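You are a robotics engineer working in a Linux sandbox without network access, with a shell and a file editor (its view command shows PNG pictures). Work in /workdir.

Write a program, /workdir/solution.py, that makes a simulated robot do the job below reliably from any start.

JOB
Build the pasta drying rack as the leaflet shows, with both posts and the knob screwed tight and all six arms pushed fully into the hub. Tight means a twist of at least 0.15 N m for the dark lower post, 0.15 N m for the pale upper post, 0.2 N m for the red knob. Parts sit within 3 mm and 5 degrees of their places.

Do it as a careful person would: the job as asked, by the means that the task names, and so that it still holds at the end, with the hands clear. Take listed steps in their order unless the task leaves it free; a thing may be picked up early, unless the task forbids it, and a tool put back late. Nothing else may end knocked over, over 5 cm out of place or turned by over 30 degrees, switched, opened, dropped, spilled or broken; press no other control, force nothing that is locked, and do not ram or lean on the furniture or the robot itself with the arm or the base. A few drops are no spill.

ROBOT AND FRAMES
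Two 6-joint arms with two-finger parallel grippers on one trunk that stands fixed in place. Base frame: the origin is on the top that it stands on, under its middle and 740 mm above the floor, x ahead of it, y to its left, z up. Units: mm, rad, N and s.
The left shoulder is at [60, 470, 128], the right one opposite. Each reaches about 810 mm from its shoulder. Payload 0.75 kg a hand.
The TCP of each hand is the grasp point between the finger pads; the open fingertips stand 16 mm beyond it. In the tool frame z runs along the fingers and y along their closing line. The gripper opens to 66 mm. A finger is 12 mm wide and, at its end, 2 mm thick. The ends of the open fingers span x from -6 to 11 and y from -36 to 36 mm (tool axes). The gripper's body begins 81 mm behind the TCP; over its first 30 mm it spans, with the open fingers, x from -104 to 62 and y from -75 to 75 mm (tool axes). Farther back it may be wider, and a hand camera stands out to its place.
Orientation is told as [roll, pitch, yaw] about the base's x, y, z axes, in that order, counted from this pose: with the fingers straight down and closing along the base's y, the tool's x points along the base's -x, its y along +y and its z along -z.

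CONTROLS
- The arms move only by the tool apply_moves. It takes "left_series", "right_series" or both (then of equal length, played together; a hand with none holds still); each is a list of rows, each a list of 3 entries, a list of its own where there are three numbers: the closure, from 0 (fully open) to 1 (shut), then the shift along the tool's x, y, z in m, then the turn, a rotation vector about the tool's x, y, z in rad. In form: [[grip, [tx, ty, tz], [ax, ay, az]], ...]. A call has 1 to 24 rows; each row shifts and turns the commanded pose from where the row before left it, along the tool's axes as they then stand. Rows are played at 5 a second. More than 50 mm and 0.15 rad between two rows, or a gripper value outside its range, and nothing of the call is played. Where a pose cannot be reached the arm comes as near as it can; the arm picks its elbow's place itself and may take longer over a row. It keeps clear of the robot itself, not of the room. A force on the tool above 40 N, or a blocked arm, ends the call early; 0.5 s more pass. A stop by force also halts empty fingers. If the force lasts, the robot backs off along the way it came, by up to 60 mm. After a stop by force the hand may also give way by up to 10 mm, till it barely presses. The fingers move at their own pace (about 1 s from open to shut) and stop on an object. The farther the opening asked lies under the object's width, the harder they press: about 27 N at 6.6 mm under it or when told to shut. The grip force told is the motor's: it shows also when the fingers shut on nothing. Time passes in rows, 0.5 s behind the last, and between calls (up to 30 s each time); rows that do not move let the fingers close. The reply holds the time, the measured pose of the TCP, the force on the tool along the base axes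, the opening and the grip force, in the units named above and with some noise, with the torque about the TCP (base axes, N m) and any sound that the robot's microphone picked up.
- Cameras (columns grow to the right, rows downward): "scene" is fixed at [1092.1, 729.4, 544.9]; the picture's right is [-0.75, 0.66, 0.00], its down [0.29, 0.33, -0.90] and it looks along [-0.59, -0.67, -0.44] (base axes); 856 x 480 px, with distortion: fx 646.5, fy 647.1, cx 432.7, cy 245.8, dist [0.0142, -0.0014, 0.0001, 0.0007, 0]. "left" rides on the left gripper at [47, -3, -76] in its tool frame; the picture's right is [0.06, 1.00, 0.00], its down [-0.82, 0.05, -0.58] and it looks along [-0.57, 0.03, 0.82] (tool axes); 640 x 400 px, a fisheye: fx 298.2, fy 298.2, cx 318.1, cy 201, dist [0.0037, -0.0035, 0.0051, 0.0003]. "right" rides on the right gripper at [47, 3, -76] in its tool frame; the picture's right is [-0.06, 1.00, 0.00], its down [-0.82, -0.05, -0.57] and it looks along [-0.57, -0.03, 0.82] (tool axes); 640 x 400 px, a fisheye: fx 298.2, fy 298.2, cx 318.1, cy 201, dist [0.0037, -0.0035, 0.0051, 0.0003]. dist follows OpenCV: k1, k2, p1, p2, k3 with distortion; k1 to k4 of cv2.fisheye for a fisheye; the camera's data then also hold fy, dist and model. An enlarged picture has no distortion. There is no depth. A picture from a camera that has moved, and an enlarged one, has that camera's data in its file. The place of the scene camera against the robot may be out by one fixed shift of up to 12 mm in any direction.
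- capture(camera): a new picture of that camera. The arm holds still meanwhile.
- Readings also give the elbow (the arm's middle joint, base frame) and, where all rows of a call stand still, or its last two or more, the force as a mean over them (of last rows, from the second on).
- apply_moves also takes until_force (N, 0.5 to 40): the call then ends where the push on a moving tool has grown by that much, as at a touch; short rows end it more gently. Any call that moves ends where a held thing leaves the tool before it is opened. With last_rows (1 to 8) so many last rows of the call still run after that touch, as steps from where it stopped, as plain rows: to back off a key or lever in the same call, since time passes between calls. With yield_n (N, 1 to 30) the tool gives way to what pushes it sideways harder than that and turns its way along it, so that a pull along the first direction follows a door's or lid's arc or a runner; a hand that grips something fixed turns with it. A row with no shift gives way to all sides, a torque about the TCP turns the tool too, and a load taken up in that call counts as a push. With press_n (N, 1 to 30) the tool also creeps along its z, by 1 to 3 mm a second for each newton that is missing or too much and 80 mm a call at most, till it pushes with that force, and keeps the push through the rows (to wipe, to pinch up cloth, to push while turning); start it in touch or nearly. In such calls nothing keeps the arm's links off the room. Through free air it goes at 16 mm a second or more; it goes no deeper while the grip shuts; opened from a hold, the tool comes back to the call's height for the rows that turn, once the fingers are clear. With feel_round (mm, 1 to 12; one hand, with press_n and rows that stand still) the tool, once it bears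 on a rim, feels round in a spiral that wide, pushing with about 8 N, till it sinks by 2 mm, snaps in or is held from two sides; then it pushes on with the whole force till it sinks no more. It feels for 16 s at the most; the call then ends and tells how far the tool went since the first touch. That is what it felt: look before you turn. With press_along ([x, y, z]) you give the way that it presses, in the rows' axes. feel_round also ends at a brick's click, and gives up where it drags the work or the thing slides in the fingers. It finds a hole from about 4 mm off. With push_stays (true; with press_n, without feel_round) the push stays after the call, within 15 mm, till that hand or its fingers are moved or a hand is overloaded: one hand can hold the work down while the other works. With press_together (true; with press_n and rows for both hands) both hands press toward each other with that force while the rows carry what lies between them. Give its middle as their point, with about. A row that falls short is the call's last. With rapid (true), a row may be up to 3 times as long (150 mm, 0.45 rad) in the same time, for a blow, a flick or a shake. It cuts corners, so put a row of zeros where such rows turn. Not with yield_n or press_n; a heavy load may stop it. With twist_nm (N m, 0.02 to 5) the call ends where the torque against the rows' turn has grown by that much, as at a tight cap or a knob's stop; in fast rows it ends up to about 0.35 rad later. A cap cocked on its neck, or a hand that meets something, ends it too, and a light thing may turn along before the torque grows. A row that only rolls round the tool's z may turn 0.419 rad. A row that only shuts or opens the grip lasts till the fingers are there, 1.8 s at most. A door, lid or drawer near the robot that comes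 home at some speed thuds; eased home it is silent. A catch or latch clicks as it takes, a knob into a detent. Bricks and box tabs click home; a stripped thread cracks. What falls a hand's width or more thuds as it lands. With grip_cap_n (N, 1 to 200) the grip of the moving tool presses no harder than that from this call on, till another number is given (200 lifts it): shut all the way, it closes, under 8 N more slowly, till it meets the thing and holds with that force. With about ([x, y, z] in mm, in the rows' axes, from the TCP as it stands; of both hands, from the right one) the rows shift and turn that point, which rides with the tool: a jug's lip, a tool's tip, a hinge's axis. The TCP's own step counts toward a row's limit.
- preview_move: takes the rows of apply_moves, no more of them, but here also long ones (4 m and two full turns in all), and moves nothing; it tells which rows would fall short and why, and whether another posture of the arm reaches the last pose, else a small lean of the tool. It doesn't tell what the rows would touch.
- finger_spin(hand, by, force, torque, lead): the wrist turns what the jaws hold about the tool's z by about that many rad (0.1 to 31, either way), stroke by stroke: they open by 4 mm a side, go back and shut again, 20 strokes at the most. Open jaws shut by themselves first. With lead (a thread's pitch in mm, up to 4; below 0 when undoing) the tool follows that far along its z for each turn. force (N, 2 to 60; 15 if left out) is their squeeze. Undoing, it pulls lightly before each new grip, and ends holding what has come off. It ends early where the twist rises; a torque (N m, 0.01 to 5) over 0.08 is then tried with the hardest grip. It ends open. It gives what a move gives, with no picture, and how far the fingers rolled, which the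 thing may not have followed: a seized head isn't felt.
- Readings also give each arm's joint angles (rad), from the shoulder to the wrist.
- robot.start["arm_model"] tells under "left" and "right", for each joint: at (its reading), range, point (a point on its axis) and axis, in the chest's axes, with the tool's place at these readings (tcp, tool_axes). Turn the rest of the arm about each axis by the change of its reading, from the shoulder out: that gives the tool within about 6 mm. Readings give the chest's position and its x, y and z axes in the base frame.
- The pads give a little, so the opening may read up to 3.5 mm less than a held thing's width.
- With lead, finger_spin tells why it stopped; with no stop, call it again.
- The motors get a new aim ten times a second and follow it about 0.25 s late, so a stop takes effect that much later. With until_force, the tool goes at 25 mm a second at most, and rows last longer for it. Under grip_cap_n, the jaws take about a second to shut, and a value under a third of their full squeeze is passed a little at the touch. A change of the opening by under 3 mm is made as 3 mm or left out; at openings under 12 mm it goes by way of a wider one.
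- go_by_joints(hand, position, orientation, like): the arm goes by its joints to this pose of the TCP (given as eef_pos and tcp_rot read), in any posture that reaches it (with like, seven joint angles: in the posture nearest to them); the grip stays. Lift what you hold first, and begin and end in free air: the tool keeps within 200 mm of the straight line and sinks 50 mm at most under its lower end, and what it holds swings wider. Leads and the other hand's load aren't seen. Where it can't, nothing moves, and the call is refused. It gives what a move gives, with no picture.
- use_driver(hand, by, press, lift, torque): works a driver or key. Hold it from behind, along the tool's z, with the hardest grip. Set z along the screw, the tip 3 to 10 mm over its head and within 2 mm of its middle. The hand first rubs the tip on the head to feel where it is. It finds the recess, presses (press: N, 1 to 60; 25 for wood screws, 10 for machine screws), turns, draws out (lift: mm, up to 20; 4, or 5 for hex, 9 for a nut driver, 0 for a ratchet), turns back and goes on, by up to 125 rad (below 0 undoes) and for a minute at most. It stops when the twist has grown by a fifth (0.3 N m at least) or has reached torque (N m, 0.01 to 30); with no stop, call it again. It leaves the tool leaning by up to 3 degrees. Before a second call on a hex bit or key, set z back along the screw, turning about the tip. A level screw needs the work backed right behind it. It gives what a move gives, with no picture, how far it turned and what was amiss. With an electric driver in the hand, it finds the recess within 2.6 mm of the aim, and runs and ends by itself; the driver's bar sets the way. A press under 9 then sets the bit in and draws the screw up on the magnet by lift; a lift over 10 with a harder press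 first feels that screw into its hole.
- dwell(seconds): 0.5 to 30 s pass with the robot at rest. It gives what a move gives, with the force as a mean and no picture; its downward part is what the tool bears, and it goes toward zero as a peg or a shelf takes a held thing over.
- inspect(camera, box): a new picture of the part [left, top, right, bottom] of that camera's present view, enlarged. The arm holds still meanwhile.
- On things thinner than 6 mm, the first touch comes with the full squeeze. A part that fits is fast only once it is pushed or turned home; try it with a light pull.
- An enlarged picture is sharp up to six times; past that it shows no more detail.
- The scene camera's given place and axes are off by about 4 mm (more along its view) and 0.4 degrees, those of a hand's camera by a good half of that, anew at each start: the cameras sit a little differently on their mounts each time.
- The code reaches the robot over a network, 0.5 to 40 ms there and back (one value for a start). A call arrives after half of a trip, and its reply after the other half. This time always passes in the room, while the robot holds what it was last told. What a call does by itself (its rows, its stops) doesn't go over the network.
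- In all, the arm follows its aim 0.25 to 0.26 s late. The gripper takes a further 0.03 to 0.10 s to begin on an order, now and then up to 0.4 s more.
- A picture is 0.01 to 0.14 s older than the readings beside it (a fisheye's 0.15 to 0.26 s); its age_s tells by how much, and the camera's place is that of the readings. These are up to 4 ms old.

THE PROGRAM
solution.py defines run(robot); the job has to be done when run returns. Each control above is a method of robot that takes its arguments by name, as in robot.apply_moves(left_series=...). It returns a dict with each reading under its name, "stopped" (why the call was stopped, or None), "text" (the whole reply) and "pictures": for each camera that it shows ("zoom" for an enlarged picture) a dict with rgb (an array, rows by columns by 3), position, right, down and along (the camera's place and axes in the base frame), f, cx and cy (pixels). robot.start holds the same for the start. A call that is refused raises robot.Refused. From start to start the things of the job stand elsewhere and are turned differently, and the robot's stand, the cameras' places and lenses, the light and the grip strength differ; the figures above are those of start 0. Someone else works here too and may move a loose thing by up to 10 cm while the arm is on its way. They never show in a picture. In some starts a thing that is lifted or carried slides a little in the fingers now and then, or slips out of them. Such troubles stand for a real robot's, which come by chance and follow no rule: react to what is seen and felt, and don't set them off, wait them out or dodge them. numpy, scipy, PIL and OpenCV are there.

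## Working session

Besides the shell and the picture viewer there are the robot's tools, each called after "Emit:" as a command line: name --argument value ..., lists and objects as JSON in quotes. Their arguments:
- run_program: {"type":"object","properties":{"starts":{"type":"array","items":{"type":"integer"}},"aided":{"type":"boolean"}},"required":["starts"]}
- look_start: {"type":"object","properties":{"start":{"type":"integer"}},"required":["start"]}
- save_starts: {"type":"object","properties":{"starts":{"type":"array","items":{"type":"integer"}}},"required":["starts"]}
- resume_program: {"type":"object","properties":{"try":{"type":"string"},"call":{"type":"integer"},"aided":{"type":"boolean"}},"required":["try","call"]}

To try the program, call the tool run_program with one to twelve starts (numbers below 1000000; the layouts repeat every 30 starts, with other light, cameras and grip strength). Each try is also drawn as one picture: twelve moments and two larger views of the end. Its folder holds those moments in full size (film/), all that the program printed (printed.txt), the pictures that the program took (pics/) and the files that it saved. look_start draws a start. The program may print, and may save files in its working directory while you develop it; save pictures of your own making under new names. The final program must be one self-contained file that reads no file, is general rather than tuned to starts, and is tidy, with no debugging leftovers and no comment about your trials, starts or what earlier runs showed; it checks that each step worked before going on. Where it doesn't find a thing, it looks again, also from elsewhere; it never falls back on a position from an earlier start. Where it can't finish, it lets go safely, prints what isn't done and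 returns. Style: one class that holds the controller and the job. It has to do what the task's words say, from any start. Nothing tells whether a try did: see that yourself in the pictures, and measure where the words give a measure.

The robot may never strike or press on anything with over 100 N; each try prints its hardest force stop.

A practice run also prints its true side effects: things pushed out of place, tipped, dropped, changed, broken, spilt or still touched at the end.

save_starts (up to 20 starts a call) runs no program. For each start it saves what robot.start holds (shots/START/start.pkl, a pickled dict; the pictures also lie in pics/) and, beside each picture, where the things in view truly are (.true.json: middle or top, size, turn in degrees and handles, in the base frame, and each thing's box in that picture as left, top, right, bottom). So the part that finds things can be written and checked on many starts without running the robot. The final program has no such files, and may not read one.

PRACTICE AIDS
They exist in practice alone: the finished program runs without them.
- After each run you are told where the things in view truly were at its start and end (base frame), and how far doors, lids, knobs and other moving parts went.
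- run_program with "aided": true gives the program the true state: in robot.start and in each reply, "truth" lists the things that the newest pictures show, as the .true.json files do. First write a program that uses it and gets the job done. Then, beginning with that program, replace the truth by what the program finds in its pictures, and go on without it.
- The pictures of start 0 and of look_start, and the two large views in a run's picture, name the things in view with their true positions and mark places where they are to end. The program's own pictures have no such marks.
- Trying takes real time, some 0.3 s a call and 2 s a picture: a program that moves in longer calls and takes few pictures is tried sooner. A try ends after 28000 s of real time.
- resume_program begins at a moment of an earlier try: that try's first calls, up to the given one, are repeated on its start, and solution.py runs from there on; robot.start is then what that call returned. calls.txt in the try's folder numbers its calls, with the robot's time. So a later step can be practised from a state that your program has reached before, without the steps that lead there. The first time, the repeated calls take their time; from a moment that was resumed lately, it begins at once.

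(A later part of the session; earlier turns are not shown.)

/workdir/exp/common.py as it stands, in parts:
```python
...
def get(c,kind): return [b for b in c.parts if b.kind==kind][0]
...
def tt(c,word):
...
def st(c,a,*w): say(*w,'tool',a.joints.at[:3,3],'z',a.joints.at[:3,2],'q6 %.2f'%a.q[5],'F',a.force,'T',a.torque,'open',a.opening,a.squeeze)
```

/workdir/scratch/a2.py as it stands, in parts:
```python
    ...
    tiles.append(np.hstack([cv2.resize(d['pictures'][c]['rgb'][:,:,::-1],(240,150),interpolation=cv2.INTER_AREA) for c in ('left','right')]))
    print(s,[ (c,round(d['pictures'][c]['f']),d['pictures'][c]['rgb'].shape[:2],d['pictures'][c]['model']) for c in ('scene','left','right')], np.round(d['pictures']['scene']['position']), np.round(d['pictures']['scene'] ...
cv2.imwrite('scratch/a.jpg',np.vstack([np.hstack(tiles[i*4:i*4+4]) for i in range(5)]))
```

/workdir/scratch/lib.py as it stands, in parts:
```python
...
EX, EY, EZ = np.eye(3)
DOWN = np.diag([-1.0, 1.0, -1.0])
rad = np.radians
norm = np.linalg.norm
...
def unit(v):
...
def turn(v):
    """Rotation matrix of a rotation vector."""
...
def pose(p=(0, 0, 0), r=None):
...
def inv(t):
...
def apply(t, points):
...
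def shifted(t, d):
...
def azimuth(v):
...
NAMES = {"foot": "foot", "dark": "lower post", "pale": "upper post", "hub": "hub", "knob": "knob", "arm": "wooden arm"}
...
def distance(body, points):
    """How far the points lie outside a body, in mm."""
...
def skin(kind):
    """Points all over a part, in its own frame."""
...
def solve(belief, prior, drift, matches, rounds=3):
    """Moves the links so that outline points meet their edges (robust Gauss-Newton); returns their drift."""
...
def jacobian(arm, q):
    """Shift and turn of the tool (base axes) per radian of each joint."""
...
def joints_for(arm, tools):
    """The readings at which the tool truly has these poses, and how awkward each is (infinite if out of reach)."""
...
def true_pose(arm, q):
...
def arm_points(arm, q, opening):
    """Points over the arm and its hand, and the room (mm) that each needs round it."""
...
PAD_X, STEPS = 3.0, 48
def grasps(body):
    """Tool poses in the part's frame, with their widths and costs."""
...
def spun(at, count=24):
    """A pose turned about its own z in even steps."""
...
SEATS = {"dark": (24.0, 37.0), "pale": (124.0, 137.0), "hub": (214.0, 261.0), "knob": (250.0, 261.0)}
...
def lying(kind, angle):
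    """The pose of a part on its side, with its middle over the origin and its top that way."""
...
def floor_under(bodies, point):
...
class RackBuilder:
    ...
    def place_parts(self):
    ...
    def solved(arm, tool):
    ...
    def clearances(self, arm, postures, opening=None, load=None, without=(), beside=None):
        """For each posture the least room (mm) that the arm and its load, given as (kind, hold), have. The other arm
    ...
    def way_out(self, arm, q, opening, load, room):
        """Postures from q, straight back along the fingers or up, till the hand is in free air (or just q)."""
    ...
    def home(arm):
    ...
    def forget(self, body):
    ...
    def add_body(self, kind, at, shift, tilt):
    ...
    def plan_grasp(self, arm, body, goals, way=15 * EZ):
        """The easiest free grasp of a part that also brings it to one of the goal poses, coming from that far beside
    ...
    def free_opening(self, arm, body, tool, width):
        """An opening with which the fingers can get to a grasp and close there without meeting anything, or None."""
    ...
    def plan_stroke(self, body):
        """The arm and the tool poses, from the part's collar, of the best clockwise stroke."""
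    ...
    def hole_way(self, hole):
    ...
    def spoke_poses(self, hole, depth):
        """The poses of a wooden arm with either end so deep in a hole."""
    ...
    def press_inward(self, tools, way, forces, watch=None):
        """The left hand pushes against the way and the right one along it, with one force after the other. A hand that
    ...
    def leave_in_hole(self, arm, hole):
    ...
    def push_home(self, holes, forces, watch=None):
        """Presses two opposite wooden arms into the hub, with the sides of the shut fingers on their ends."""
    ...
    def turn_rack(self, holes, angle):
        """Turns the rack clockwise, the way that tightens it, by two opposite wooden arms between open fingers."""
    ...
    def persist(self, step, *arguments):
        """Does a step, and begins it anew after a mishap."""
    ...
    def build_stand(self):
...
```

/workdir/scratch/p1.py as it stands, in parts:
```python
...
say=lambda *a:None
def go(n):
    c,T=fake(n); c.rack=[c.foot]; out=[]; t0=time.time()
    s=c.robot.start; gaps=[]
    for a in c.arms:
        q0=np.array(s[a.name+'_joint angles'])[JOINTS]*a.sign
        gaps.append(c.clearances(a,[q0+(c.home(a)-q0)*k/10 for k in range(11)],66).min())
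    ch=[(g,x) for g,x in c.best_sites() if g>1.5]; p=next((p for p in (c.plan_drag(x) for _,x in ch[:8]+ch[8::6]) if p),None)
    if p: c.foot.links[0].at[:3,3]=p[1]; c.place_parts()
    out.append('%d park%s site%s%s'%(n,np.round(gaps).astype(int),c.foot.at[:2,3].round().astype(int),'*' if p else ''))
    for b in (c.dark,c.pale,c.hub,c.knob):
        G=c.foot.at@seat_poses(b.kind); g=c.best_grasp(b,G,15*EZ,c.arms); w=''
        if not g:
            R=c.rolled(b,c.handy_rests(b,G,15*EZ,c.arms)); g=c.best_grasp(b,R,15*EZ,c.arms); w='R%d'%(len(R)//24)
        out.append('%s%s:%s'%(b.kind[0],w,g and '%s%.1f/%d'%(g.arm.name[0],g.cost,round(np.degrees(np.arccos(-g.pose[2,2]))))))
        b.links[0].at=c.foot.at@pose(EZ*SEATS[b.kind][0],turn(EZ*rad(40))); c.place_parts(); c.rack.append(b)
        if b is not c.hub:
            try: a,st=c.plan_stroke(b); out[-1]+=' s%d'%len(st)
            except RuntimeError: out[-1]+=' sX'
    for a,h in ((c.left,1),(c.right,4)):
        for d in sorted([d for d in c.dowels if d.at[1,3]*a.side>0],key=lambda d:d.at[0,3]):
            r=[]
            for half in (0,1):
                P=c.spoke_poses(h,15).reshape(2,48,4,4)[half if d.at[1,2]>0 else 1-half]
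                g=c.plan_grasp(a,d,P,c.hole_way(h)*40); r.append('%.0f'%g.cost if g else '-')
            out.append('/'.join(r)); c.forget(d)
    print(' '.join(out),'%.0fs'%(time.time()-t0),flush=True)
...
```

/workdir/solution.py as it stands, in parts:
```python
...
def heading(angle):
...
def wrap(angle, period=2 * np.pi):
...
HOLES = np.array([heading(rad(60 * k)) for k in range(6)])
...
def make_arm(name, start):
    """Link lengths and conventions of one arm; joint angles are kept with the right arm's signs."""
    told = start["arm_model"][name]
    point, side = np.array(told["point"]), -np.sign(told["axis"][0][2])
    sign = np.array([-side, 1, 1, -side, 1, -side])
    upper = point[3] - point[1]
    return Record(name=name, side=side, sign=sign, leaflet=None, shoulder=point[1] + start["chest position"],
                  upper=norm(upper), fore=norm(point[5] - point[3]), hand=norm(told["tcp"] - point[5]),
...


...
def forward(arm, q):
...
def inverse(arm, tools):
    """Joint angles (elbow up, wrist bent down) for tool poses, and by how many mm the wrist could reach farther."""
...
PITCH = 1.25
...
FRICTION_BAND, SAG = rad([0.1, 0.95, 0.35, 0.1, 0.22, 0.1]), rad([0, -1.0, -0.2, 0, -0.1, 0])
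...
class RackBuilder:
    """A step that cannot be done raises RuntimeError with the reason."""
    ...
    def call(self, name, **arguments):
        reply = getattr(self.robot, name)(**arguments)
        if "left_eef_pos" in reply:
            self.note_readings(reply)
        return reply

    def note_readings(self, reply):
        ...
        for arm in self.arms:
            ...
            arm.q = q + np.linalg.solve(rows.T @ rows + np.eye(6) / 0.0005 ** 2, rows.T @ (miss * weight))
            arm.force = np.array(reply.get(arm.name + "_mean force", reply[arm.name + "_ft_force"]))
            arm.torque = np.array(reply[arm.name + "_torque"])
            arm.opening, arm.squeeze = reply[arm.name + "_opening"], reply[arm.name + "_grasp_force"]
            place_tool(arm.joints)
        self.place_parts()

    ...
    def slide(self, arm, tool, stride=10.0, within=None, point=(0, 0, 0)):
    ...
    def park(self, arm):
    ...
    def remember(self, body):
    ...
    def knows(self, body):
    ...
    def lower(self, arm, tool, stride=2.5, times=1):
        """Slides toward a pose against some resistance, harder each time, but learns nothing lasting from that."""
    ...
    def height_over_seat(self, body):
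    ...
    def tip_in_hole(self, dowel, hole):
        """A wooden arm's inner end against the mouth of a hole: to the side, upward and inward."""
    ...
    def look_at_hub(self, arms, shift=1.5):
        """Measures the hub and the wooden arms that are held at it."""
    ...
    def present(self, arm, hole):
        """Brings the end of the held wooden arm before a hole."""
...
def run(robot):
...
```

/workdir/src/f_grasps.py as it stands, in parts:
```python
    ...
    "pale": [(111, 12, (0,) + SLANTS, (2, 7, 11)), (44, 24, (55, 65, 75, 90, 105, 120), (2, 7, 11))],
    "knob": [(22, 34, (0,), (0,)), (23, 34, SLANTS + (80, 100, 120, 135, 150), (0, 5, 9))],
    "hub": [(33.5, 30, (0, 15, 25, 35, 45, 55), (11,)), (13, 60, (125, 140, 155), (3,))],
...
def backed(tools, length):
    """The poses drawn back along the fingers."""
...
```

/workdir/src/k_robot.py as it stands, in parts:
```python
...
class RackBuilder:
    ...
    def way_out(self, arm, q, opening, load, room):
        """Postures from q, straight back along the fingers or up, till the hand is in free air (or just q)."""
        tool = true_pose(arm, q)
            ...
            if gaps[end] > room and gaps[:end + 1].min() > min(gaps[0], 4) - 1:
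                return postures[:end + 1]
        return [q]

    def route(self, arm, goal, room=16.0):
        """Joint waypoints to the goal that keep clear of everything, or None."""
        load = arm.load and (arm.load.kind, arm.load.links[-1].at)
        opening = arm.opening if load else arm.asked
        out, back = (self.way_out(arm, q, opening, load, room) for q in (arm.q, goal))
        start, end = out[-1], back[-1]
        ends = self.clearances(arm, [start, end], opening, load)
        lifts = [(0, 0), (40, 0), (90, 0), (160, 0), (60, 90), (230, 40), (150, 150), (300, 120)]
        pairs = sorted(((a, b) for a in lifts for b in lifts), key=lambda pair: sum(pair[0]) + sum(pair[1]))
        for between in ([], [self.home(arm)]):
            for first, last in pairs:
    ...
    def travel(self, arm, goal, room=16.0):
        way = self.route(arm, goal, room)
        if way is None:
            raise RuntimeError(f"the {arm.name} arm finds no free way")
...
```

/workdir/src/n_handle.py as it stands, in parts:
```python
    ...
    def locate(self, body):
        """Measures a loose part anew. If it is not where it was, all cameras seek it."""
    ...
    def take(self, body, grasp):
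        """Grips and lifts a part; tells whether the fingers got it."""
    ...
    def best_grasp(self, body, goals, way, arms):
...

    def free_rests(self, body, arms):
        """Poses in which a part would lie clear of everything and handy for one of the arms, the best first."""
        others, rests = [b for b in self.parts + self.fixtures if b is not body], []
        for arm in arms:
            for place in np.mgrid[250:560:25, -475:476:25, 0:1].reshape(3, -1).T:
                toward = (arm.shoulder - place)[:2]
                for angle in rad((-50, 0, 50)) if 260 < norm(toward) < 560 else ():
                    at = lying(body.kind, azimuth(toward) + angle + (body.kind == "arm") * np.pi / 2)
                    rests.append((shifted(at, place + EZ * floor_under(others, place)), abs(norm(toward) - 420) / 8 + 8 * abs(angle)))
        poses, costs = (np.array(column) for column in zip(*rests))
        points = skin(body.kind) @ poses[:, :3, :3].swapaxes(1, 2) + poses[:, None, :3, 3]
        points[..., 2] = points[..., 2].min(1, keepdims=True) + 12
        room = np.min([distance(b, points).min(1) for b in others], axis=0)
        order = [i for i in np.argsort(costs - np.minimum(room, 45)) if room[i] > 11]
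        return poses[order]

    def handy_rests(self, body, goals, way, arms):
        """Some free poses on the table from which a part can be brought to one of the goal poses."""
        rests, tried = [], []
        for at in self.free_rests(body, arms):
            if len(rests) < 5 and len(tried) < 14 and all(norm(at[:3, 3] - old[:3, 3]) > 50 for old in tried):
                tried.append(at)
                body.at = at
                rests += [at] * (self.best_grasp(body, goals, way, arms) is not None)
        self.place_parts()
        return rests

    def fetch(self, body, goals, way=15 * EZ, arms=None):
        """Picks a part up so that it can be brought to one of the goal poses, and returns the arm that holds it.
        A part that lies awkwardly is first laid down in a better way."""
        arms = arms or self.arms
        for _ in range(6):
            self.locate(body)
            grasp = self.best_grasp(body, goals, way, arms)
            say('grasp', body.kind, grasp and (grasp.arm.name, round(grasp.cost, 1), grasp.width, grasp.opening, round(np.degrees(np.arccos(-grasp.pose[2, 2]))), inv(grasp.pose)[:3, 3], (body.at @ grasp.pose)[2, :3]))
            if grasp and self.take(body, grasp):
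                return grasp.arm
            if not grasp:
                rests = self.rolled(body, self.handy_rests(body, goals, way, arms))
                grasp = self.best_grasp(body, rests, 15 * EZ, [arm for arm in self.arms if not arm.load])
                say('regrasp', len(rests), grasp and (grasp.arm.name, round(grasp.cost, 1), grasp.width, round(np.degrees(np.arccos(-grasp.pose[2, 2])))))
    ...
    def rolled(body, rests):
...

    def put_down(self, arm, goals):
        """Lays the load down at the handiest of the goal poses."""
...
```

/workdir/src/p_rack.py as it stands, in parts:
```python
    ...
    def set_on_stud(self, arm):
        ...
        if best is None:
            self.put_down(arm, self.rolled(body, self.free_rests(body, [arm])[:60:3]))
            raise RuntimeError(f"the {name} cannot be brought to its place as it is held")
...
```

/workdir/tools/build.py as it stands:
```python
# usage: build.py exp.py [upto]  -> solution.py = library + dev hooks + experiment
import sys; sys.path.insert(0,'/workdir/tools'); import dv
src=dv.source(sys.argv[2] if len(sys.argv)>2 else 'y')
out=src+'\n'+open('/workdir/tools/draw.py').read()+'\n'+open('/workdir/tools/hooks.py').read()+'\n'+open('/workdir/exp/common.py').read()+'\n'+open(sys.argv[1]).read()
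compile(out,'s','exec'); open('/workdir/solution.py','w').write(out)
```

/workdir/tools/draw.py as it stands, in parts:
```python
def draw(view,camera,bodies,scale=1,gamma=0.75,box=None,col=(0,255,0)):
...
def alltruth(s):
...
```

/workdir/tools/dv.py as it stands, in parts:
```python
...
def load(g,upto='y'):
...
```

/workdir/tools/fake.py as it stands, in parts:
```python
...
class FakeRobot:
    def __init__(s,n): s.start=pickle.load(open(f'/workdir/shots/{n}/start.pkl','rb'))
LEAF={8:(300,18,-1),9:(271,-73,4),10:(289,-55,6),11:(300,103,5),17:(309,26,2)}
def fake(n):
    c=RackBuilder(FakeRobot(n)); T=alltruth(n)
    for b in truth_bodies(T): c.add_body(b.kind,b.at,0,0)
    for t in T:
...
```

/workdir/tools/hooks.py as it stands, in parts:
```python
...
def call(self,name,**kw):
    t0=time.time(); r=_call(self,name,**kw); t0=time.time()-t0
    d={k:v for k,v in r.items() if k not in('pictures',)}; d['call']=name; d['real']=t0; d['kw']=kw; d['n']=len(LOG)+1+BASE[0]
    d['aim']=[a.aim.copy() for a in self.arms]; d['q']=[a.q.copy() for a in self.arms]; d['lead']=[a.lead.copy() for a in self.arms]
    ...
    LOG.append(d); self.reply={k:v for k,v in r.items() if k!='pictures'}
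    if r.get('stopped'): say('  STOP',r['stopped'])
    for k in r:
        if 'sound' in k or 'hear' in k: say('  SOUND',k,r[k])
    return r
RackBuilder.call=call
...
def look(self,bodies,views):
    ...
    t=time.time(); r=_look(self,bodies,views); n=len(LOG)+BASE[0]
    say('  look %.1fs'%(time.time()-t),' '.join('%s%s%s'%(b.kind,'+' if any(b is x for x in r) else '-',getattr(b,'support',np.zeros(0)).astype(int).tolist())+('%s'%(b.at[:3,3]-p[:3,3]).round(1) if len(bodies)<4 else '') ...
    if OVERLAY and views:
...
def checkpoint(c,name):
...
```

```bash
cd /workdir; cat > scratch/p2.py <<'E'
import sys,time; sys.path.insert(0,'tools'); import dv; dv.load(globals()); exec(open('tools/draw.py').read()); exec(open('tools/fake.py').read())
c,T=fake(0); d=[d for d in c.dowels if d.at[1,3]>0][0]; a=c.left
G=grasps(d); print(len(G))
for p,w,k in G[::9][:8]:
    t=d.at@p; q,co=joints_for(a,t); print(t[:3,3],t[:3,2],co,c.free_opening(a,d,t,w), [(b.kind,round(distance(b,arm_points(a,q,24)[0]).min(),1)) for b in c.parts+c.fixtures if distance(b,arm_points(a,q,24)[0]).min()<6])
for n in range(20):
    print(n,[(t['name'][:4],t['centre'],t['yaw'],t['tilt'],t['foot_top_z']) for t in alltruth(n) if t['name'][:4] in('pale',) or ('knob' in t['name'] and t['tilt']>3)])
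E
python3 scratch/p2.py
```

```text
56
[520.25 326.48  24.82] [ 0.36  0.34 -0.87] 0.6311040515248642 None [('tray', np.float64(-1.4))]
[520.13 324.77  29.61] [ 0.12  0.34 -0.93] 0.3948294781260136 36.0 [('tray', np.float64(5.6))]
[522.48 323.06  34.27] [-0.12  0.34 -0.93] 0.5170939230297819 36.0 []
[526.25 322.2   35.67] [-0.36  0.34 -0.87] 1.8734909755825686 36.0 []
[520.74 349.52  24.95] [ 0.12 -0.34 -0.93] 0.3257815402989636 None [('tray', np.float64(1.0))]
[521.87 351.23  29.61] [-0.12 -0.34 -0.93] 0.2761202669741588 36.0 [('tray', np.float64(5.6))]
[525.35 352.94  33.5 ] [-0.36 -0.34 -0.87] 0.5146010759025371 36.0 []
0 [('pale', [407.0, 370.0, 20.0], -91.0, 89, [4.0, 36.0])]
1 [('pale', [461.0, 330.0, 19.0], 100.0, 89, [1.0, 38.0])]
2 [('pale', [677.0, 430.0, 15.0], 74.0, 89, [-1.0, 31.0])]
3 [('pale', [479.0, 451.0, 20.0], -124.0, 89, [4.0, 36.0])]
4 [('pale', [335.0, 314.0, 17.0], 119.0, 87, [-4.0, 39.0])]
5 [('pale', [680.0, 333.0, 15.0], 76.0, 89, [-1.0, 31.0])]
6 [('pale', [425.0, 234.0, 20.0], -71.0, 89, [4.0, 36.0])]
7 [('pale', [379.0, 346.0, 74.0], 71.0, 0, [5.0, 142.0])]
8 [('pale', [427.0, 411.0, 20.0], -94.0, 89, [4.0, 36.0])]
9 [('pale', [340.0, 171.0, 15.0], 75.0, 89, [-1.0, 31.0])]
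10 [('pale', [478.0, 322.0, 20.0], 121.0, 89, [4.0, 36.0])]
11 [('pale', [354.0, 275.0, 15.0], -93.0, 89, [-1.0, 31.0])]
12 [('pale', [481.0, 406.0, 20.0], -143.0, 89, [4.0, 36.0])]
13 [('pale', [433.0, 446.0, 74.0], 72.0, 0, [5.0, 142.0]), ('red ', [300.0, 396.0, 17.0], 81.0, 180, [0.0, 33.0])]
14 [('pale', [353.0, 449.0, 15.0], 85.0, 89, [-1.0, 31.0])]
15 [('pale', [408.0, 275.0, 20.0], 7.0, 89, [4.0, 36.0])]
16 [('pale', [470.0, 430.0, 74.0], 86.0, 0, [5.0, 142.0])]
17 [('pale', [347.0, 371.0, 15.0], 80.0, 89, [-1.0, 31.0])]
18 [('pale', [395.0, 282.0, 20.0], -107.0, 89, [4.0, 36.0])]
19 [('pale', [419.0, 377.0, 20.0], -1.0, 89, [0.0, 39.0])]
```

```bash
cd /workdir; cat >> tools/fake.py <<'E'
def add_loose(c,T,flip=0):
    for t in T:
        k='pale' if 'pale' in t['name'] else 'knob' if 'knob' in t['name'] else None
        if k and t['tilt']>=3:
            p=np.array(t['centre'],float)
            at=pose(p*[1,1,0]+EZ*33,DOWN) if k=='knob' else shifted(lying('pale',rad(t['yaw']+180*flip)),p*[1,1,0]+EZ*(p[2]-15))
            setattr(c,k,c.add_body(k,at,0,0))
E
cat > scratch/p2.py <<'E'
import sys,time; sys.path.insert(0,'tools'); import dv; dv.load(globals()); exec(open('tools/draw.py').read()); exec(open('tools/fake.py').read())
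c,T=fake(0); add_loose(c,T); d=[d for d in c.dowels if d.at[1,3]>0][0]; a=c.left
c.foot.links[0].at[:3,3]=[430,0,0]; c.place_parts()
for b in (c.dark,c.pale,c.hub,c.knob): b.links[0].at=c.foot.at@pose(EZ*SEATS[b.kind][0],turn(EZ*rad(40)))
c.place_parts(); print(c.hole_way(1),c.hub.at[:3,3],[b.kind for b in c.parts])
print(c.plan_grasp(a,d,c.spoke_poses(1,15),c.hole_way(1)*40))
E
python3 scratch/p2.py
```

```text
[ 0.66 -0.75  0.  ] [430.   0. 214.] ['foot', 'hub', 'arm', 'arm', 'arm', 'arm', 'arm', 'arm', 'dark', 'knob', 'pale']
None
```

```bash
cd /workdir; python3 - <<'E'
s=open('scratch/p1.py').read()
s=s.replace("def go(n):\n    c,T=fake(n);","def go(n):\n    c,T=fake(n%100); add_loose(c,T,n//100); c.foot.links[0].at[:3,:3]=np.eye(3); c.place_parts();")
open('scratch/p1.py','w').write(s)
E
(python3 scratch/p1.py 0 1 2 3 4 5 6 7 8 9 10 11 12 13 14 15 16 17 18 19 > scratch/o1.txt 2>&1 &  python3 scratch/p1.py 100 101 102 103 104 105 106 108 109 110 111 112 114 115 117 118 119 > scratch/o2.txt 2>&1; wait); cut -d' ' -f1,4- scratch/o1.txt | sed 's/site//'; grep -oE "^[0-9]+|pR?[0-9]*:[^ ]+" scratch/o2.txt | tr '\n' ' '
```

```text
0 [430   0]* d:r1.0/35 s18 p:l1.1/55 s17 h:r1.4/45 k:l1.3/45 s17 0/1 1/1 1/2 2/1 3/2 5/3 4s
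1 [430   0]* d:r1.0/35 s19 p:l1.3/55 s19 h:r1.3/45 k:l1.4/45 s17 0/1 1/2 2/3 1/1 2/1 3/2 4s
2 [410  40]* d:r1.0/35 s17 p:l5.7/65 s20 h:r1.6/45 k:l1.2/35 s18 0/1 0/1 1/2 1/1 2/1 3/1 4s
3 65] [430   0]* d:r1.0/35 s19 p:l1.0/55 s19 h:r1.4/45 k:l1.8/45 s17 0/1 1/1 1/2 1/1 2/1 3/1 5s
4 [450   0]* d:r1.0/35 s17 p:l1.7/65 s17 h:r1.5/45 k:l1.4/45 s16 0/1 0/2 1/3 1/1 2/1 3/1 4s
5 [430  60]* d:r1.1/35 s15 p:l4.5/65 s15 h:r2.2/45 k:l1.3/45 s14 1/2 1/3 1/3 1/1 2/1 3/2 3s
6 20] [430 -20]* d:r1.2/35 s19 p:l1.8/90 s16 h:r1.5/35 k:l1.5/45 s15 0/2 1/2 2/4 1/1 2/0 3/1 4s
7 [390 -20]* d:r2.0/35 s18 p:l1.0/35 s18 h:r1.4/35 k:l1.2/45 s18 0/1 0/1 1/2 1/1 1/1 2/1 5s
8 [410   0]* d:r0.9/35 s19 p:l1.1/65 s19 h:r1.3/45 k:l1.1/45 s17 0/1 0/1 1/2 1/0 2/0 3/1 4s
9 [390   0]* d:r1.0/35 s22 p:l1.2/55 s20 h:r1.3/45 k:l1.1/45 s18 0/1 1/2 2/4 1/1 2/1 2/2 4s
10 [410   0]* d:r1.0/35 s19 p:l1.3/75 s19 h:r1.4/45 k:l1.2/45 s17 0/1 1/1 1/2 1/0 2/0 3/1 4s
11 [430  40]* d:r1.0/35 s19 p:l1.2/65 s18 h:r1.8/45 k:l1.3/35 s17 0/1 1/2 1/2 1/1 1/1 2/1 4s
12 45] [410   0]* d:r1.0/35 s19 p:l1.2/55 s19 h:r1.4/45 k:l1.1/45 s17 0/1 1/1 2/2 2/1 3/2 -/3 4s
13 [390  40]* d:r1.0/35 s17 p:l0.7/35 s18 h:r1.5/45 kR5:None s17 0/1 0/1 1/2 2/1 3/1 5/2 7s
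14 [450   0]* d:r1.0/35 s16 p:l0.8/55 s17 h:r1.5/45 k:l1.5/45 s16 0/2 1/3 2/5 2/1 3/1 -/2 4s
15 [396 -67] d:r0.6/0 s46 p:l1.4/65 s46 h:r0.9/35 k:l1.8/55 s19 0/2 1/3 1/- 1/0 1/0 2/1 4s
16 [430  20]* d:r1.0/35 s21 p:l0.9/35 s19 h:r1.6/45 k:l1.1/45 s17 0/1 1/2 2/2 2/1 3/1 -/2 4s
17 [430   0]* d:r1.0/35 s16 p:l0.9/55 s17 h:r1.5/45 k:l1.2/45 s17 0/1 1/1 2/2 2/1 4/2 -/3 4s
18 [390  20]* d:r0.9/35 s46 p:l0.9/55 s16 h:r1.2/45 k:l1.0/35 s18 0/0 0/1 0/1 1/0 1/0 1/1 4s
19 [430   0]* d:r1.0/35 s18 p:l1.6/65 s17 h:r1.4/45 k:l1.2/45 s17 0/1 1/1 2/2 2/1 3/1 5/2 4s
100 p:l0.9/55 101 p:l1.2/65 102 p:l3.1/65 103 p:l1.2/65 104 p:l0.9/65 105 p:l5.0/75 106 p:l1.4/75 108 p:l1.1/55 109 p:l1.2/65 110 p:l1.3/55 111 p:l1.0/55 112 p:l1.5/65 114 p:l1.1/55 115 p:l1.7/90 117 p:l0.9/55 118 p:l1.0/55 119 p:l1.4/90 
```

```bash
cd /workdir; python3 - <<'E'
def sub(f,a,b,n=1):
    s=open(f).read(); assert a in s,(f,a); open(f,'w').write(s.replace(a,b,n))
s=open('src/n_handle.py').read()
a=s.index('    def free_rests'); b=s.index('    def put_down')
s=s[:a]+'''    def free_rests(self, body, arms):
        """Some poses, each with its rolls, in which a part would lie clear of everything and near one of the arms."""
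        others, rests = [b for b in self.parts + self.fixtures if b is not body], []
        for arm in arms:
            for place in np.mgrid[250:560:25, -475:476:25, 0:1].reshape(3, -1).T:
                toward = (arm.shoulder - place)[:2]
                for angle in rad(np.arange(-90, 91, 30)) if 230 < norm(toward) < 560 else ():
                    at = shifted(lying(body.kind, azimuth(toward) + angle), place + EZ * floor_under(others, place))
                    rests.append((at, abs(norm(toward) - 380) / 8))
        poses, costs = (np.array(column) for column in zip(*rests))
        points = skin(body.kind) @ poses[:, :3, :3].swapaxes(1, 2) + poses[:, None, :3, 3]
        points[..., 2] = points[..., 2].min(1, keepdims=True) + 12
        room = np.min([distance(b, points).min(1) for b in others], axis=0)
        best = []
        for at in (poses[i] for i in np.argsort(costs - np.minimum(room, 45)) if room[i] > 11):
            if len(best) < 28 and all(norm(at[:3, 3] - old[:3, 3]) > 70 or at[:3, 2] @ old[:3, 2] < 0.95 for old in best):
                best.append(at)
        return [spun(at, 6 if body is self.hub else 24) for at in best]

    def plan_transfer(self, body, goals, way, arms):
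        """A grasp and the poses on the table from which the part can then be brought to one of the goals; or None."""
        options = []
        for rests in self.free_rests(body, arms):
            first = self.best_grasp(body, rests, 15 * EZ, [arm for arm in self.arms if not arm.load])
            body.at = rests[0]
            second = first and self.best_grasp(body, goals, way, arms)
            self.place_parts()
            options += [(first.cost + second.cost, first, rests)] if second else []
            if len(options) == 5:
                break
        return min(options, key=lambda option: option[0])[1:] if options else None

    def fetch(self, body, goals, way=15 * EZ, arms=None):
        """Picks a part up so that it can be brought to one of the goal poses, and returns the arm that holds it.
        A part that lies awkwardly is first laid down in a better way."""
        arms = arms or self.arms
        for _ in range(6):
            self.locate(body)
            grasp = self.best_grasp(body, goals, way, arms)
            say('grasp', body.kind, grasp and (grasp.arm.name, round(grasp.cost, 1), grasp.width, grasp.opening, round(np.degrees(np.arccos(-grasp.pose[2, 2]))), inv(grasp.pose)[:3, 3], (body.at @ grasp.pose)[2, :3]))
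            if grasp:
                if self.take(body, grasp):
                    return grasp.arm
                continue
            transfer = self.plan_transfer(body, goals, way, arms)
            say('transfer', transfer and (transfer[0].arm.name, round(transfer[0].cost, 1), round(np.degrees(np.arccos(-transfer[0].pose[2, 2]))), transfer[1][0][:3, 3], transfer[1][0][:3, 2]))
            if not transfer:
                self.forget(body)
            elif self.take(body, transfer[0]):
                self.put_down(transfer[0].arm, transfer[1])
        raise RuntimeError(f"the {NAMES[body.kind]} cannot be picked up")

'''+s[b:]
open('src/n_handle.py','w').write(s)
sub('src/p_rack.py','self.rolled(body, self.free_rests(body, [arm])[:60:3])','np.vstack(self.free_rests(body, [arm]))')
sub('scratch/p1.py',"R=c.rolled(b,c.handy_rests(b,G,15*EZ,c.arms)); g=c.best_grasp(b,R,15*EZ,c.arms); w='R%d'%(len(R)//24)","g=c.plan_transfer(b,G,15*EZ,c.arms); print(g and (g[1][0][:3,3],g[1][0][:3,2],g[0].pose[:3,3])); g=g and g[0]; w='R'")
E
python3 scratch/p1.py 13
cat > scratch/p2.py <<'E'
import sys,time; sys.path.insert(0,'tools'); import dv; dv.load(globals()); exec(open('tools/draw.py').read()); exec(open('tools/fake.py').read())
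c,T=fake(13); add_loose(c,T); a=c.left; d=c.knob; c.forget(c.pale)
from collections import Counter
C=Counter()
for p,w,k in grasps(d):
    t=d.at@p; q,co=joints_for(a,t)
    C[(round(np.degrees(np.arccos(-p[2,2]))),round(inv(p)[2,3]),bool(np.isfinite(co)),np.isfinite(co) and c.free_opening(a,d,t,w))]+=1
print(sorted((k,v) for k,v in C.items() if k[3]))
E
python3 scratch/p2.py
```

```text
None
13 park[166 166] site[390  40]* d:r1.0/35 s17 p:l0.7/35 s18 h:r1.5/45 kR:None s17 0/1 0/1 1/2 2/1 3/1 5/2 12s
[((150, -11, True, np.float64(58.0)), 27)]
```

```bash
cd /workdir; python3 - <<'E'
def sub(f,a,b,n=1):
    s=open(f).read(); assert a in s,(f,a); open(f,'w').write(s.replace(a,b,n))
sub('src/f_grasps.py','SLANTS + (80, 100, 120, 135, 150), (0, 5, 9))]','SLANTS + (80, 100), (0, 5, 9)), (6, 24, (115, 125, 135, 145), (9, 11))]')
E
python3 scratch/p1.py 13 ; python3 scratch/p2.py
cat > exp/e20.py <<'E'
OVERLAY=False
VARIANT={}
def dow(c):
    T=tt(c,'arm'); H=tt(c,'hub')
    if not H: return 'nohub'
    h=np.array(H[0][0]); return 'hub',H[0],[('r %.1f az %.0f'%(norm((t[0]-h)[:2]),np.degrees(azimuth(t[0]-h))),t[0][2],t[3]) for t in T if t[0][2]>100],'low',[t[0] for t in T if t[0][2]<18]
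def main(robot):
    global OVERLAY
    c=RackBuilder(robot); key=round(robot.start['left_eef_pos'][0]/3),round(robot.start['right_eef_pos'][1]/3)
    n=min(STARTS,key=lambda k:norm(np.array(STARTS[k])-np.r_[robot.start['left_eef_pos'],robot.start['right_eef_pos']]))
    pinch=[2.0,4.0,7.0,10.0] if n%2 else [2.0]; say('start',n,pinch)
    c.build_stand(); OVERLAY=True
    orig=c.spoke_poses
    for rnd,ends in enumerate(((-1,-1),(1,1),(-1,1))):
        c.look_at_hub([],(),4.0)
        free=[h for h in range(6) if h not in c.spokes]
        h=max(free,key=lambda k:c.hole_way(k)@heading(rad(100))); holes=(h,(h+3)%6); say('ROUND',rnd,ends,holes,np.degrees(azimuth(c.hole_way(h))),dow(c))
        for a,hole,end in zip(c.arms,holes,ends):
            d=min([b for b in c.dowels if b not in c.rack and b.at[1,3]*a.side>0 and c.knows(b)],key=lambda b:b.at[0,3])
            P=c.spoke_poses(hole,15).reshape(2,48,4,4)[0 if d.at[1,2]*end<0 else 1]
            def get_it():
                if not a.load: c.fetch(d,P,c.hole_way(hole)*40,[a])
                c.park(a)
            try: c.persist(get_it)
            except RuntimeError: say('other end'); P=c.spoke_poses(hole,15); c.persist(get_it)
        tools=[c.present(a,hole) for a,hole in zip(c.arms,holes)]; w=c.hole_way(h)
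        def F(): return [round(float(a.force@np.cross(EZ,heading(a.q[0]))/(a.side*w@np.cross(EZ,heading(a.q[0])))),1) for a in c.arms]
        def watch(f):
            ok=c.look_at_hub(c.arms,[k for k in holes if k in c.spokes]); D=[a.load or c.spokes[k] for a,k in zip(c.arms,holes)]
            ang=[np.degrees(np.sign(d.at[:3,2]@c.hole_way(k))*np.array([d.at[:3,2]@np.cross(EZ,c.hole_way(k)),d.at[2,2]])).round(1) for d,k in zip(D,holes)]
            say('PUSH',f,ok,'hub',c.hub.at[:3,3].round(1),'yaw %.1f'%np.degrees(azimuth(c.hole_way(h))),'depth',[round(c.tip_in_hole(d,k)[2],1) for d,k in zip(D,holes)],'ang',*ang,'F',F(),'hands',[round(float(a.side*w@(a.joints.at-c.hub.at)[:3,3]),1) for a in c.arms])
        c.press_inward(tools,w,pinch+[1.0],watch)
        for a,k in zip(c.arms,holes): c.leave_in_hole(a,k)
        for a in c.arms: c.slide(a,backed(a.joints.at,35),8.0)
        c.look_at_hub(c.arms,holes,4.0); watch('released'); say('TRUTH',dow(c)); checkpoint(c,'pinch%d'%rnd)
        ok=c.push_home(holes,[3,6,9,12,15,18,21,24,27,30,20,10,2],watch); watch('after'); say('TRUTH',dow(c))
        if rnd<2:
            ok=c.turn_rack(holes,wrap(azimuth(c.hole_way(h))+rad(60-100))); say('TURNED',ok,np.degrees(azimuth(c.hole_way(h))),c.hub.at[:3,3],dow(c),tt(c,'foot'),tt(c,'knob'))
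        for a in c.arms: c.park(a)
    say('END',dow(c))
E
python3 - <<'E'
import pickle
S={n:[round(x) for x in list(s['left_eef_pos'])+list(s['right_eef_pos'])] for n in range(20) for s in [pickle.load(open(f'/workdir/shots/{n}/start.pkl','rb'))]}
open('/workdir/exp/common.py','a').write('\nSTARTS=%r\n'%S)
s=open('/workdir/tools/hooks.py').read()
s=s.replace("'+' if any(b is x for x in r)","'+' if b in r")
s=s.replace("    if r.get('stopped'): say","    if 'heard' in r['text'] or 'sound' in r['text'].lower(): say('  TEXT',[l for l in r['text'].split('\\n') if 'heard' in l or 'sound' in l.lower()])\n    if r.get('stopped'): say")
s=s.replace("    for k in r:\n        if 'sound' in k or 'hear' in k: say('  SOUND',k,r[k])\n","")
s=s.replace("d={k:v for k,v in r.items() if k not in('pictures',)}","d={k:v for k,v in r.items() if k not in('pictures','truth')}")
open('/workdir/tools/hooks.py','w').write(s)
E
python3 tools/build.py exp/e20.py; python3 -m pyflakes solution.py 2>/dev/null | head
```

```text
(array([361.24, 212.08,  17.  ]), array([-0.68, -0.73,  0.  ]), array([-6.  ,  6.  ,  1.76]))
13 park[166 166] site[390  40]* d:r1.0/35 s17 p:l0.7/35 s18 h:r1.5/45 kR:l1.1/135 s17 0/1 0/1 1/2 2/1 3/1 5/2 14s
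[((125, 6, True, np.float64(48.0)), 12), ((125, 8, True, np.float64(48.0)), 12), ((135, 5, True, np.float64(48.0)), 27), ((135, 7, True, np.float64(48.0)), 27), ((145, 4, True, np.float64(48.0)), 30), ((145, 6, True, np.float64(48.0)), 30)]
```

```bash
cd /workdir; cat > tools/mock.py <<'E'
# kinematic smoke test: python3 tools/mock.py N [func]   (solution.py must be built)
import sys,os,pickle,time
os.makedirs('/workdir/scratch/mock',exist_ok=True); os.chdir('/workdir/scratch/mock')
exec(compile(open('/workdir/solution.py').read(),'/workdir/solution.py','exec'))
if 'truth_bodies' not in globals(): exec(open('/workdir/tools/draw.py').read())
exec(open('/workdir/tools/fake.py').read())
n=int(sys.argv[1]); C,T=fake(n%100); add_loose(C,T,n//100); C.foot.links[0].at[:3,:3]=np.eye(3); C.place_parts(); C.rack=[C.foot]
for b in C.parts:
    if b.kind=='hub' or b.kind=='foot': pass
class Mock:
    Refused=KeyError
    def __init__(s): s.start=C.robot.start; s.cmd={a.name:a.q+SAG for a in C.arms}; s.op={a.name:66.0 for a in C.arms}; s.t=0; s.n=0; s.width=30
    def reply(s):
        r={'stopped':None,'text':''}; s.n+=1
        for a in C.arms:
            q=s.cmd[a.name]-SAG; t=forward(a,q); k=a.name+'_'
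            r.update({k+'eef_pos':t[:3,3],k+'tcp_rot':Rotation.from_matrix(t[:3,:3]@DOWN).as_euler('xyz'),k+'joint angles':np.insert(q*a.sign,2,0),k+'ft_force':[0,0,0],k+'torque':[0,0,0],k+'opening':s.op[a.name],k+'grasp_force':0})
        return r
    def apply_moves(s,left_series=None,right_series=None,**kw):
        for a,rows in zip(C.arms,(left_series,right_series)):
            if rows:
                assert len(rows)<=24; t=forward(a,s.cmd[a.name])
                for g,d,v in rows:
                    assert 0<=g<=1 and norm(d)<=.05 and norm(v)<=.15,(d,v); t=t@pose(np.array(d)*1000,turn(v))
                q=inverse(a,t)[0]; assert norm(forward(a,q)-t)<.01,'unreachable'; s.cmd[a.name]=q; s.op[a.name]=66*(1-g) if g<1 else s.width-1
        s.t+=.5+.2*len(left_series or right_series); return s.reply()
    def dwell(s,**k): return s.reply()
    def capture(s,**k): return s.reply()
M=Mock(); C.robot=M
for a in C.arms: a.aim=a.q+SAG
RackBuilder.survey=lambda s:None; RackBuilder.picture=lambda s,*a,**k:None
RackBuilder.look=lambda s,b,v:(s.place_parts(),list(b))[1]
RackBuilder.find=lambda s,b,*a,**k:(s.knows(b) or s.remember(b),True)[1]
_g=RackBuilder.grip
def grip(s,b,g): M.width=g.width; return _g(s,b,g)
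RackBuilder.grip=grip
_t=RackBuilder.turn_once
def turn_once(s,a,tools,o):
    _t(s,a,tools,o); b=s.rack[-1]; b.links[-1].at[2,3]-=min(PITCH*(len(tools)-1)/STEPS,max(0,s.height_over_seat(b)-.3)); s.place_parts()
RackBuilder.turn_once=turn_once
_e=RackBuilder.exert
def exert(s,eff):
    for a,tool,f in eff:
        for h,d in s.spokes.items():
            if s.hole_way(h)@f<-.9*norm(f) and s.tip_in_hole(d,h)[2]<20: d.links[-1].at[:3,3]-=HOLES[h]*min(3,20.01-s.tip_in_hole(d,h)[2])
    return _e(s,[(a,t,f*.02) for a,t,f in eff])
RackBuilder.exert=exert
checkpoint=lambda *a:None; tt=lambda *a:[]
_R=RackBuilder; t0=time.time()
class Fac:
    def __call__(s,r): return C
    def __getattr__(s,k): return getattr(_R,k)
RackBuilder=Fac(); run(M); print(n,'sim',round(M.t),'calls',M.n,'real',round(time.time()-t0))
E
python3 tools/mock.py 13; grep -vE "look|  end|gap|hover|down|PUSH" scratch/mock/log.txt | cut -c1-160 | tail -40
```

```text
 screw_tight
    self.travel(arm, self.solved(arm, backed(tools()[0], 12)))
    ~~~~~~~~~~~^^^^^^^^^^^^^^^^^^^^^^^^^^^^^^^^^^^^^^^^^^^^^^^
  File "/workdir/solution.py", line 1279, in travel
    raise RuntimeError(f"the {arm.name} arm finds no free way")
RuntimeError: the left arm finds no free way

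13 sim 662 calls 276 real 42
[266] sits True 8.10 [0. 0.] [0. 0.]
[266] stroke left 17 40.00
[266] TROUBLE screw_tight the left arm finds no free way Traceback (most recent call last):
  File "/workdir/solution.py", line 2070, in persist
    return step(*arguments)
  File "/workdir/solution.py", line 1888, in screw_tight
    self.travel(arm, self.solved(arm, backed(tools()[0], 12)))
    ~~~~~~~~~~~^^^^^^^^^^^^^^^^^^^^^^^^^^^^^^^^^^^^^^^^^^^^^^^
  File "/workdir/solution.py", line 1279, in travel
    raise RuntimeError(f"the {arm.name} arm finds no free way")
RuntimeError: the left arm finds no free way

[270] stroke left 17 40.00
[270] TROUBLE screw_tight the left arm finds no free way 
[272] stroke left 17 40.00
[272] TROUBLE screw_tight the left arm finds no free way 
[274] stroke left 17 40.00
[274] TROUBLE screw_tight the left arm finds no free way 
[276] stroke left 17 40.00
[276] TROUBLE screw_tight the left arm finds no free way 
[276] Traceback (most recent call last):
  File "/workdir/solution.py", line 2154, in run
    try: main(robot)
         ~~~~^^^^^^^
  File "/workdir/solution.py", line 2203, in main
    c.build_stand(); OVERLAY=True
    ~~~~~~~~~~~~~^^
  File "/workdir/solution.py", line 2086, in build_stand
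    self.persist(self.screw_tight, body)
    ~~~~~~~~~~~~^^^^^^^^^^^^^^^^^^^^^^^^
  File "/workdir/solution.py", line 2070, in persist
    return step(*arguments)
  File "/workdir/solution.py", line 1888, in screw_tight
    self.travel(arm, self.solved(arm, backed(tools()[0], 12)))
    ~~~~~~~~~~~^^^^^^^^^^^^^^^^^^^^^^^^^^^^^^^^^^^^^^^^^^^^^^^
  File "/workdir/solution.py", line 1279, in travel
    raise RuntimeError(f"the {arm.name} arm finds no free way")
RuntimeError: the left arm finds no free way

[276] real 41.70
```

```bash
cd /workdir; cat >> tools/mock.py <<'E'
if len(sys.argv)>2: exec(open('/workdir/'+sys.argv[2]).read())
E
cat > scratch/dbg.py <<'E'
c=C; a,st=c.plan_stroke(c.knob); g=c.solved(a,backed(pose(apply(c.knob.at,EZ*23))@st[0],12)); a.asked=58
print(a.q,g,c.clearances(a,[a.q,g],58),a.other.q,c.home(a.other))
for q in (a.q,g): w=c.way_out(a,q,58,None,16); print(len(w),c.clearances(a,w,58))
t=true_pose(a,g)
for way in (-t[:3,2],unit(EZ-t[:3,2]),EZ):
    q,k=joints_for(a,np.array([shifted(t,way*l) for l in range(12,121,12)])); print(k,c.clearances(a,q,58))
t0=time.time(); c.clearances(a,[g]*100,58); print(time.time()-t0)
E
python3 tools/mock.py 13 scratch/dbg.py | tail -9
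```

```text
13 sim 662 calls 276 real 46
[ 0.25 -0.52  1.99 -0.04  1.5   0.25] [-1.15  0.43  0.89  0.63  1.5  -1.09] [165.85   7.55] [-0.25 -0.52  1.99  0.04  1.5  -0.25] [-0.25 -0.52  1.99  0.04  1.5  -0.25]
1 [165.85]
1 [7.55]
[1.78 1.83 1.92 2.08 2.31 2.63 3.09  inf  inf  inf] [  8.45   9.12   9.5    9.56   9.22   8.4    7.01   4.89  -0.43 -15.77]
[2.04  inf  inf  inf  inf  inf  inf  inf  inf  inf] [  6.41   4.68   2.2   -1.27  -6.05 -12.92 -20.81 -18.41 -16.09 -13.86]
[inf inf inf inf inf inf inf inf inf inf] [  4.51   0.56  -4.57 -10.92 -23.02 -25.74 -24.15 -22.58 -21.01 -19.46]
0.08414196968078613
```

```bash
cd /workdir; python3 - <<'E'
def sub(f,a,b,n=1):
    s=open(f).read(); assert a in s,(f,a); open(f,'w').write(s.replace(a,b,n))
sub('src/k_robot.py','''        """Postures from q, straight back along the fingers or up, till the hand is in free air (or just q)."""''','''        """Postures from q into free air: straight back along the fingers or up, or else wherever the room grows."""''')
sub('src/k_robot.py','''                return postures[:end + 1]
        return [q]
''','''                return postures[:end + 1]
        postures, gap, chance = [q], gaps[0], np.random.default_rng(0)
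        while gap < room and len(postures) < 20:
            steps = np.linalg.solve(jacobian(arm, q), (unit(chance.normal(size=(60, 6))) * [8, 8, 8, 0.05, 0.05, 0.05]).T).T
            near = np.clip(q + np.clip(steps, -0.08, 0.08), arm.limits[:, 0] + 0.05, arm.limits[:, 1] - 0.05)
            near = near[[inverse(arm, forward(arm, p))[1] > 2.5 and p[4] > 0.25 for p in near]]
            gaps = self.clearances(arm, near, opening, load) if len(near) else [gap]
            if max(gaps) < gap + 0.3:
                break
            q, gap = near[np.argmax(gaps)], max(gaps)
            postures.append(q)
        return postures
''')
sub('src/k_robot.py','''        way = self.route(arm, goal, room)
''','''        way = self.route(arm, goal, room) or self.route(arm, goal, 6.0)
''')
E
python3 tools/build.py exp/e20.py; python3 tools/mock.py 13|tail -1; grep -vE "look|  end|gap|hover|down|PUSH" scratch/mock/log.txt | cut -c1-160 | tail -32
```

```text
13 sim 1536 calls 722 real 38
[192] grasp knob None
[192] transfer ('left', np.float64(1.1), 135, array([361.24, 212.08,  17.  ]), array([-0.68, -0.73,  0.  ]))
[225] grasp knob ('left', np.float64(1.2), np.int64(34), np.float64(58.0), 80, array([25.65, -0.  ,  3.99]), array([ 0.17,  0.  , -0.98]))
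[265] sits True 8.10 [0. 0.] [0. 0.]
[265] stroke left 17 40.00
[271] held True [0 0 0] [401.27 -21.53  19.52]
[323] DONE knob 0.90 []
[323] ROUND 0 (-1, -1) (4, 1) 112.00 nohub
[323] grasp arm ('left', np.float64(0.4), np.int64(12), np.float64(36.0), 70, array([-10.16,  -0.  ,   5.79]), array([-0.34,  0.  , -0.94]))
[343] grasp arm ('right', np.float64(1.8), np.int64(12), np.float64(36.0), 70, array([-10.16,  -0.  ,  10.79]), array([-0.34,  0.13, -0.93]))
[382] mouth left True [-0.13 -3.54  6.33]
[401] mouth right True [ 0.35 -3.99  6.13]
[411] TRUTH nohub
[440] TRUTH nohub
[457] TURNED True 40.00 [389.82  40.62 214.6 ] nohub [] []
[460] ROUND 1 (1, 1) (5, 2) 100.00 nohub
[460] grasp arm ('left', np.float64(0.9), np.int64(12), np.float64(36.0), 110, array([-10.16,  -0.  ,   5.79]), array([-0.34,  0.  , -0.94]))
[480] grasp arm ('right', np.float64(1.4), np.int64(12), np.float64(36.0), 110, array([-10.16,  -0.  ,   5.79]), array([-0.34,  0.  , -0.94]))
[519] mouth left True [-0.24 -3.54  6.28]
[538] mouth right True [ 0.31 -3.99  6.21]
[548] TRUTH nohub
[578] TRUTH nohub
[600] TURNED True 40.00 [389.82  40.62 214.6 ] nohub [] []
[602] ROUND 2 (-1, 1) (0, 3) 100.00 nohub
[602] grasp arm ('left', np.float64(0.9), np.int64(12), np.float64(36.0), 70, array([-10.16,  -0.  ,   5.79]), array([-0.34,  0.  , -0.94]))
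[622] grasp arm ('right', np.float64(2.4), np.int64(12), np.float64(30.0), 110, array([-10.16,   0.  ,  10.79]), array([-0.32, -0.38, -0.87]))
[661] mouth left True [-0.21 -3.54  6.3 ]
[680] mouth right True [ 0.3  -3.99  6.21]
[690] TRUTH nohub
[720] TRUTH nohub
[722] END nohub
[722] real 38.09
```

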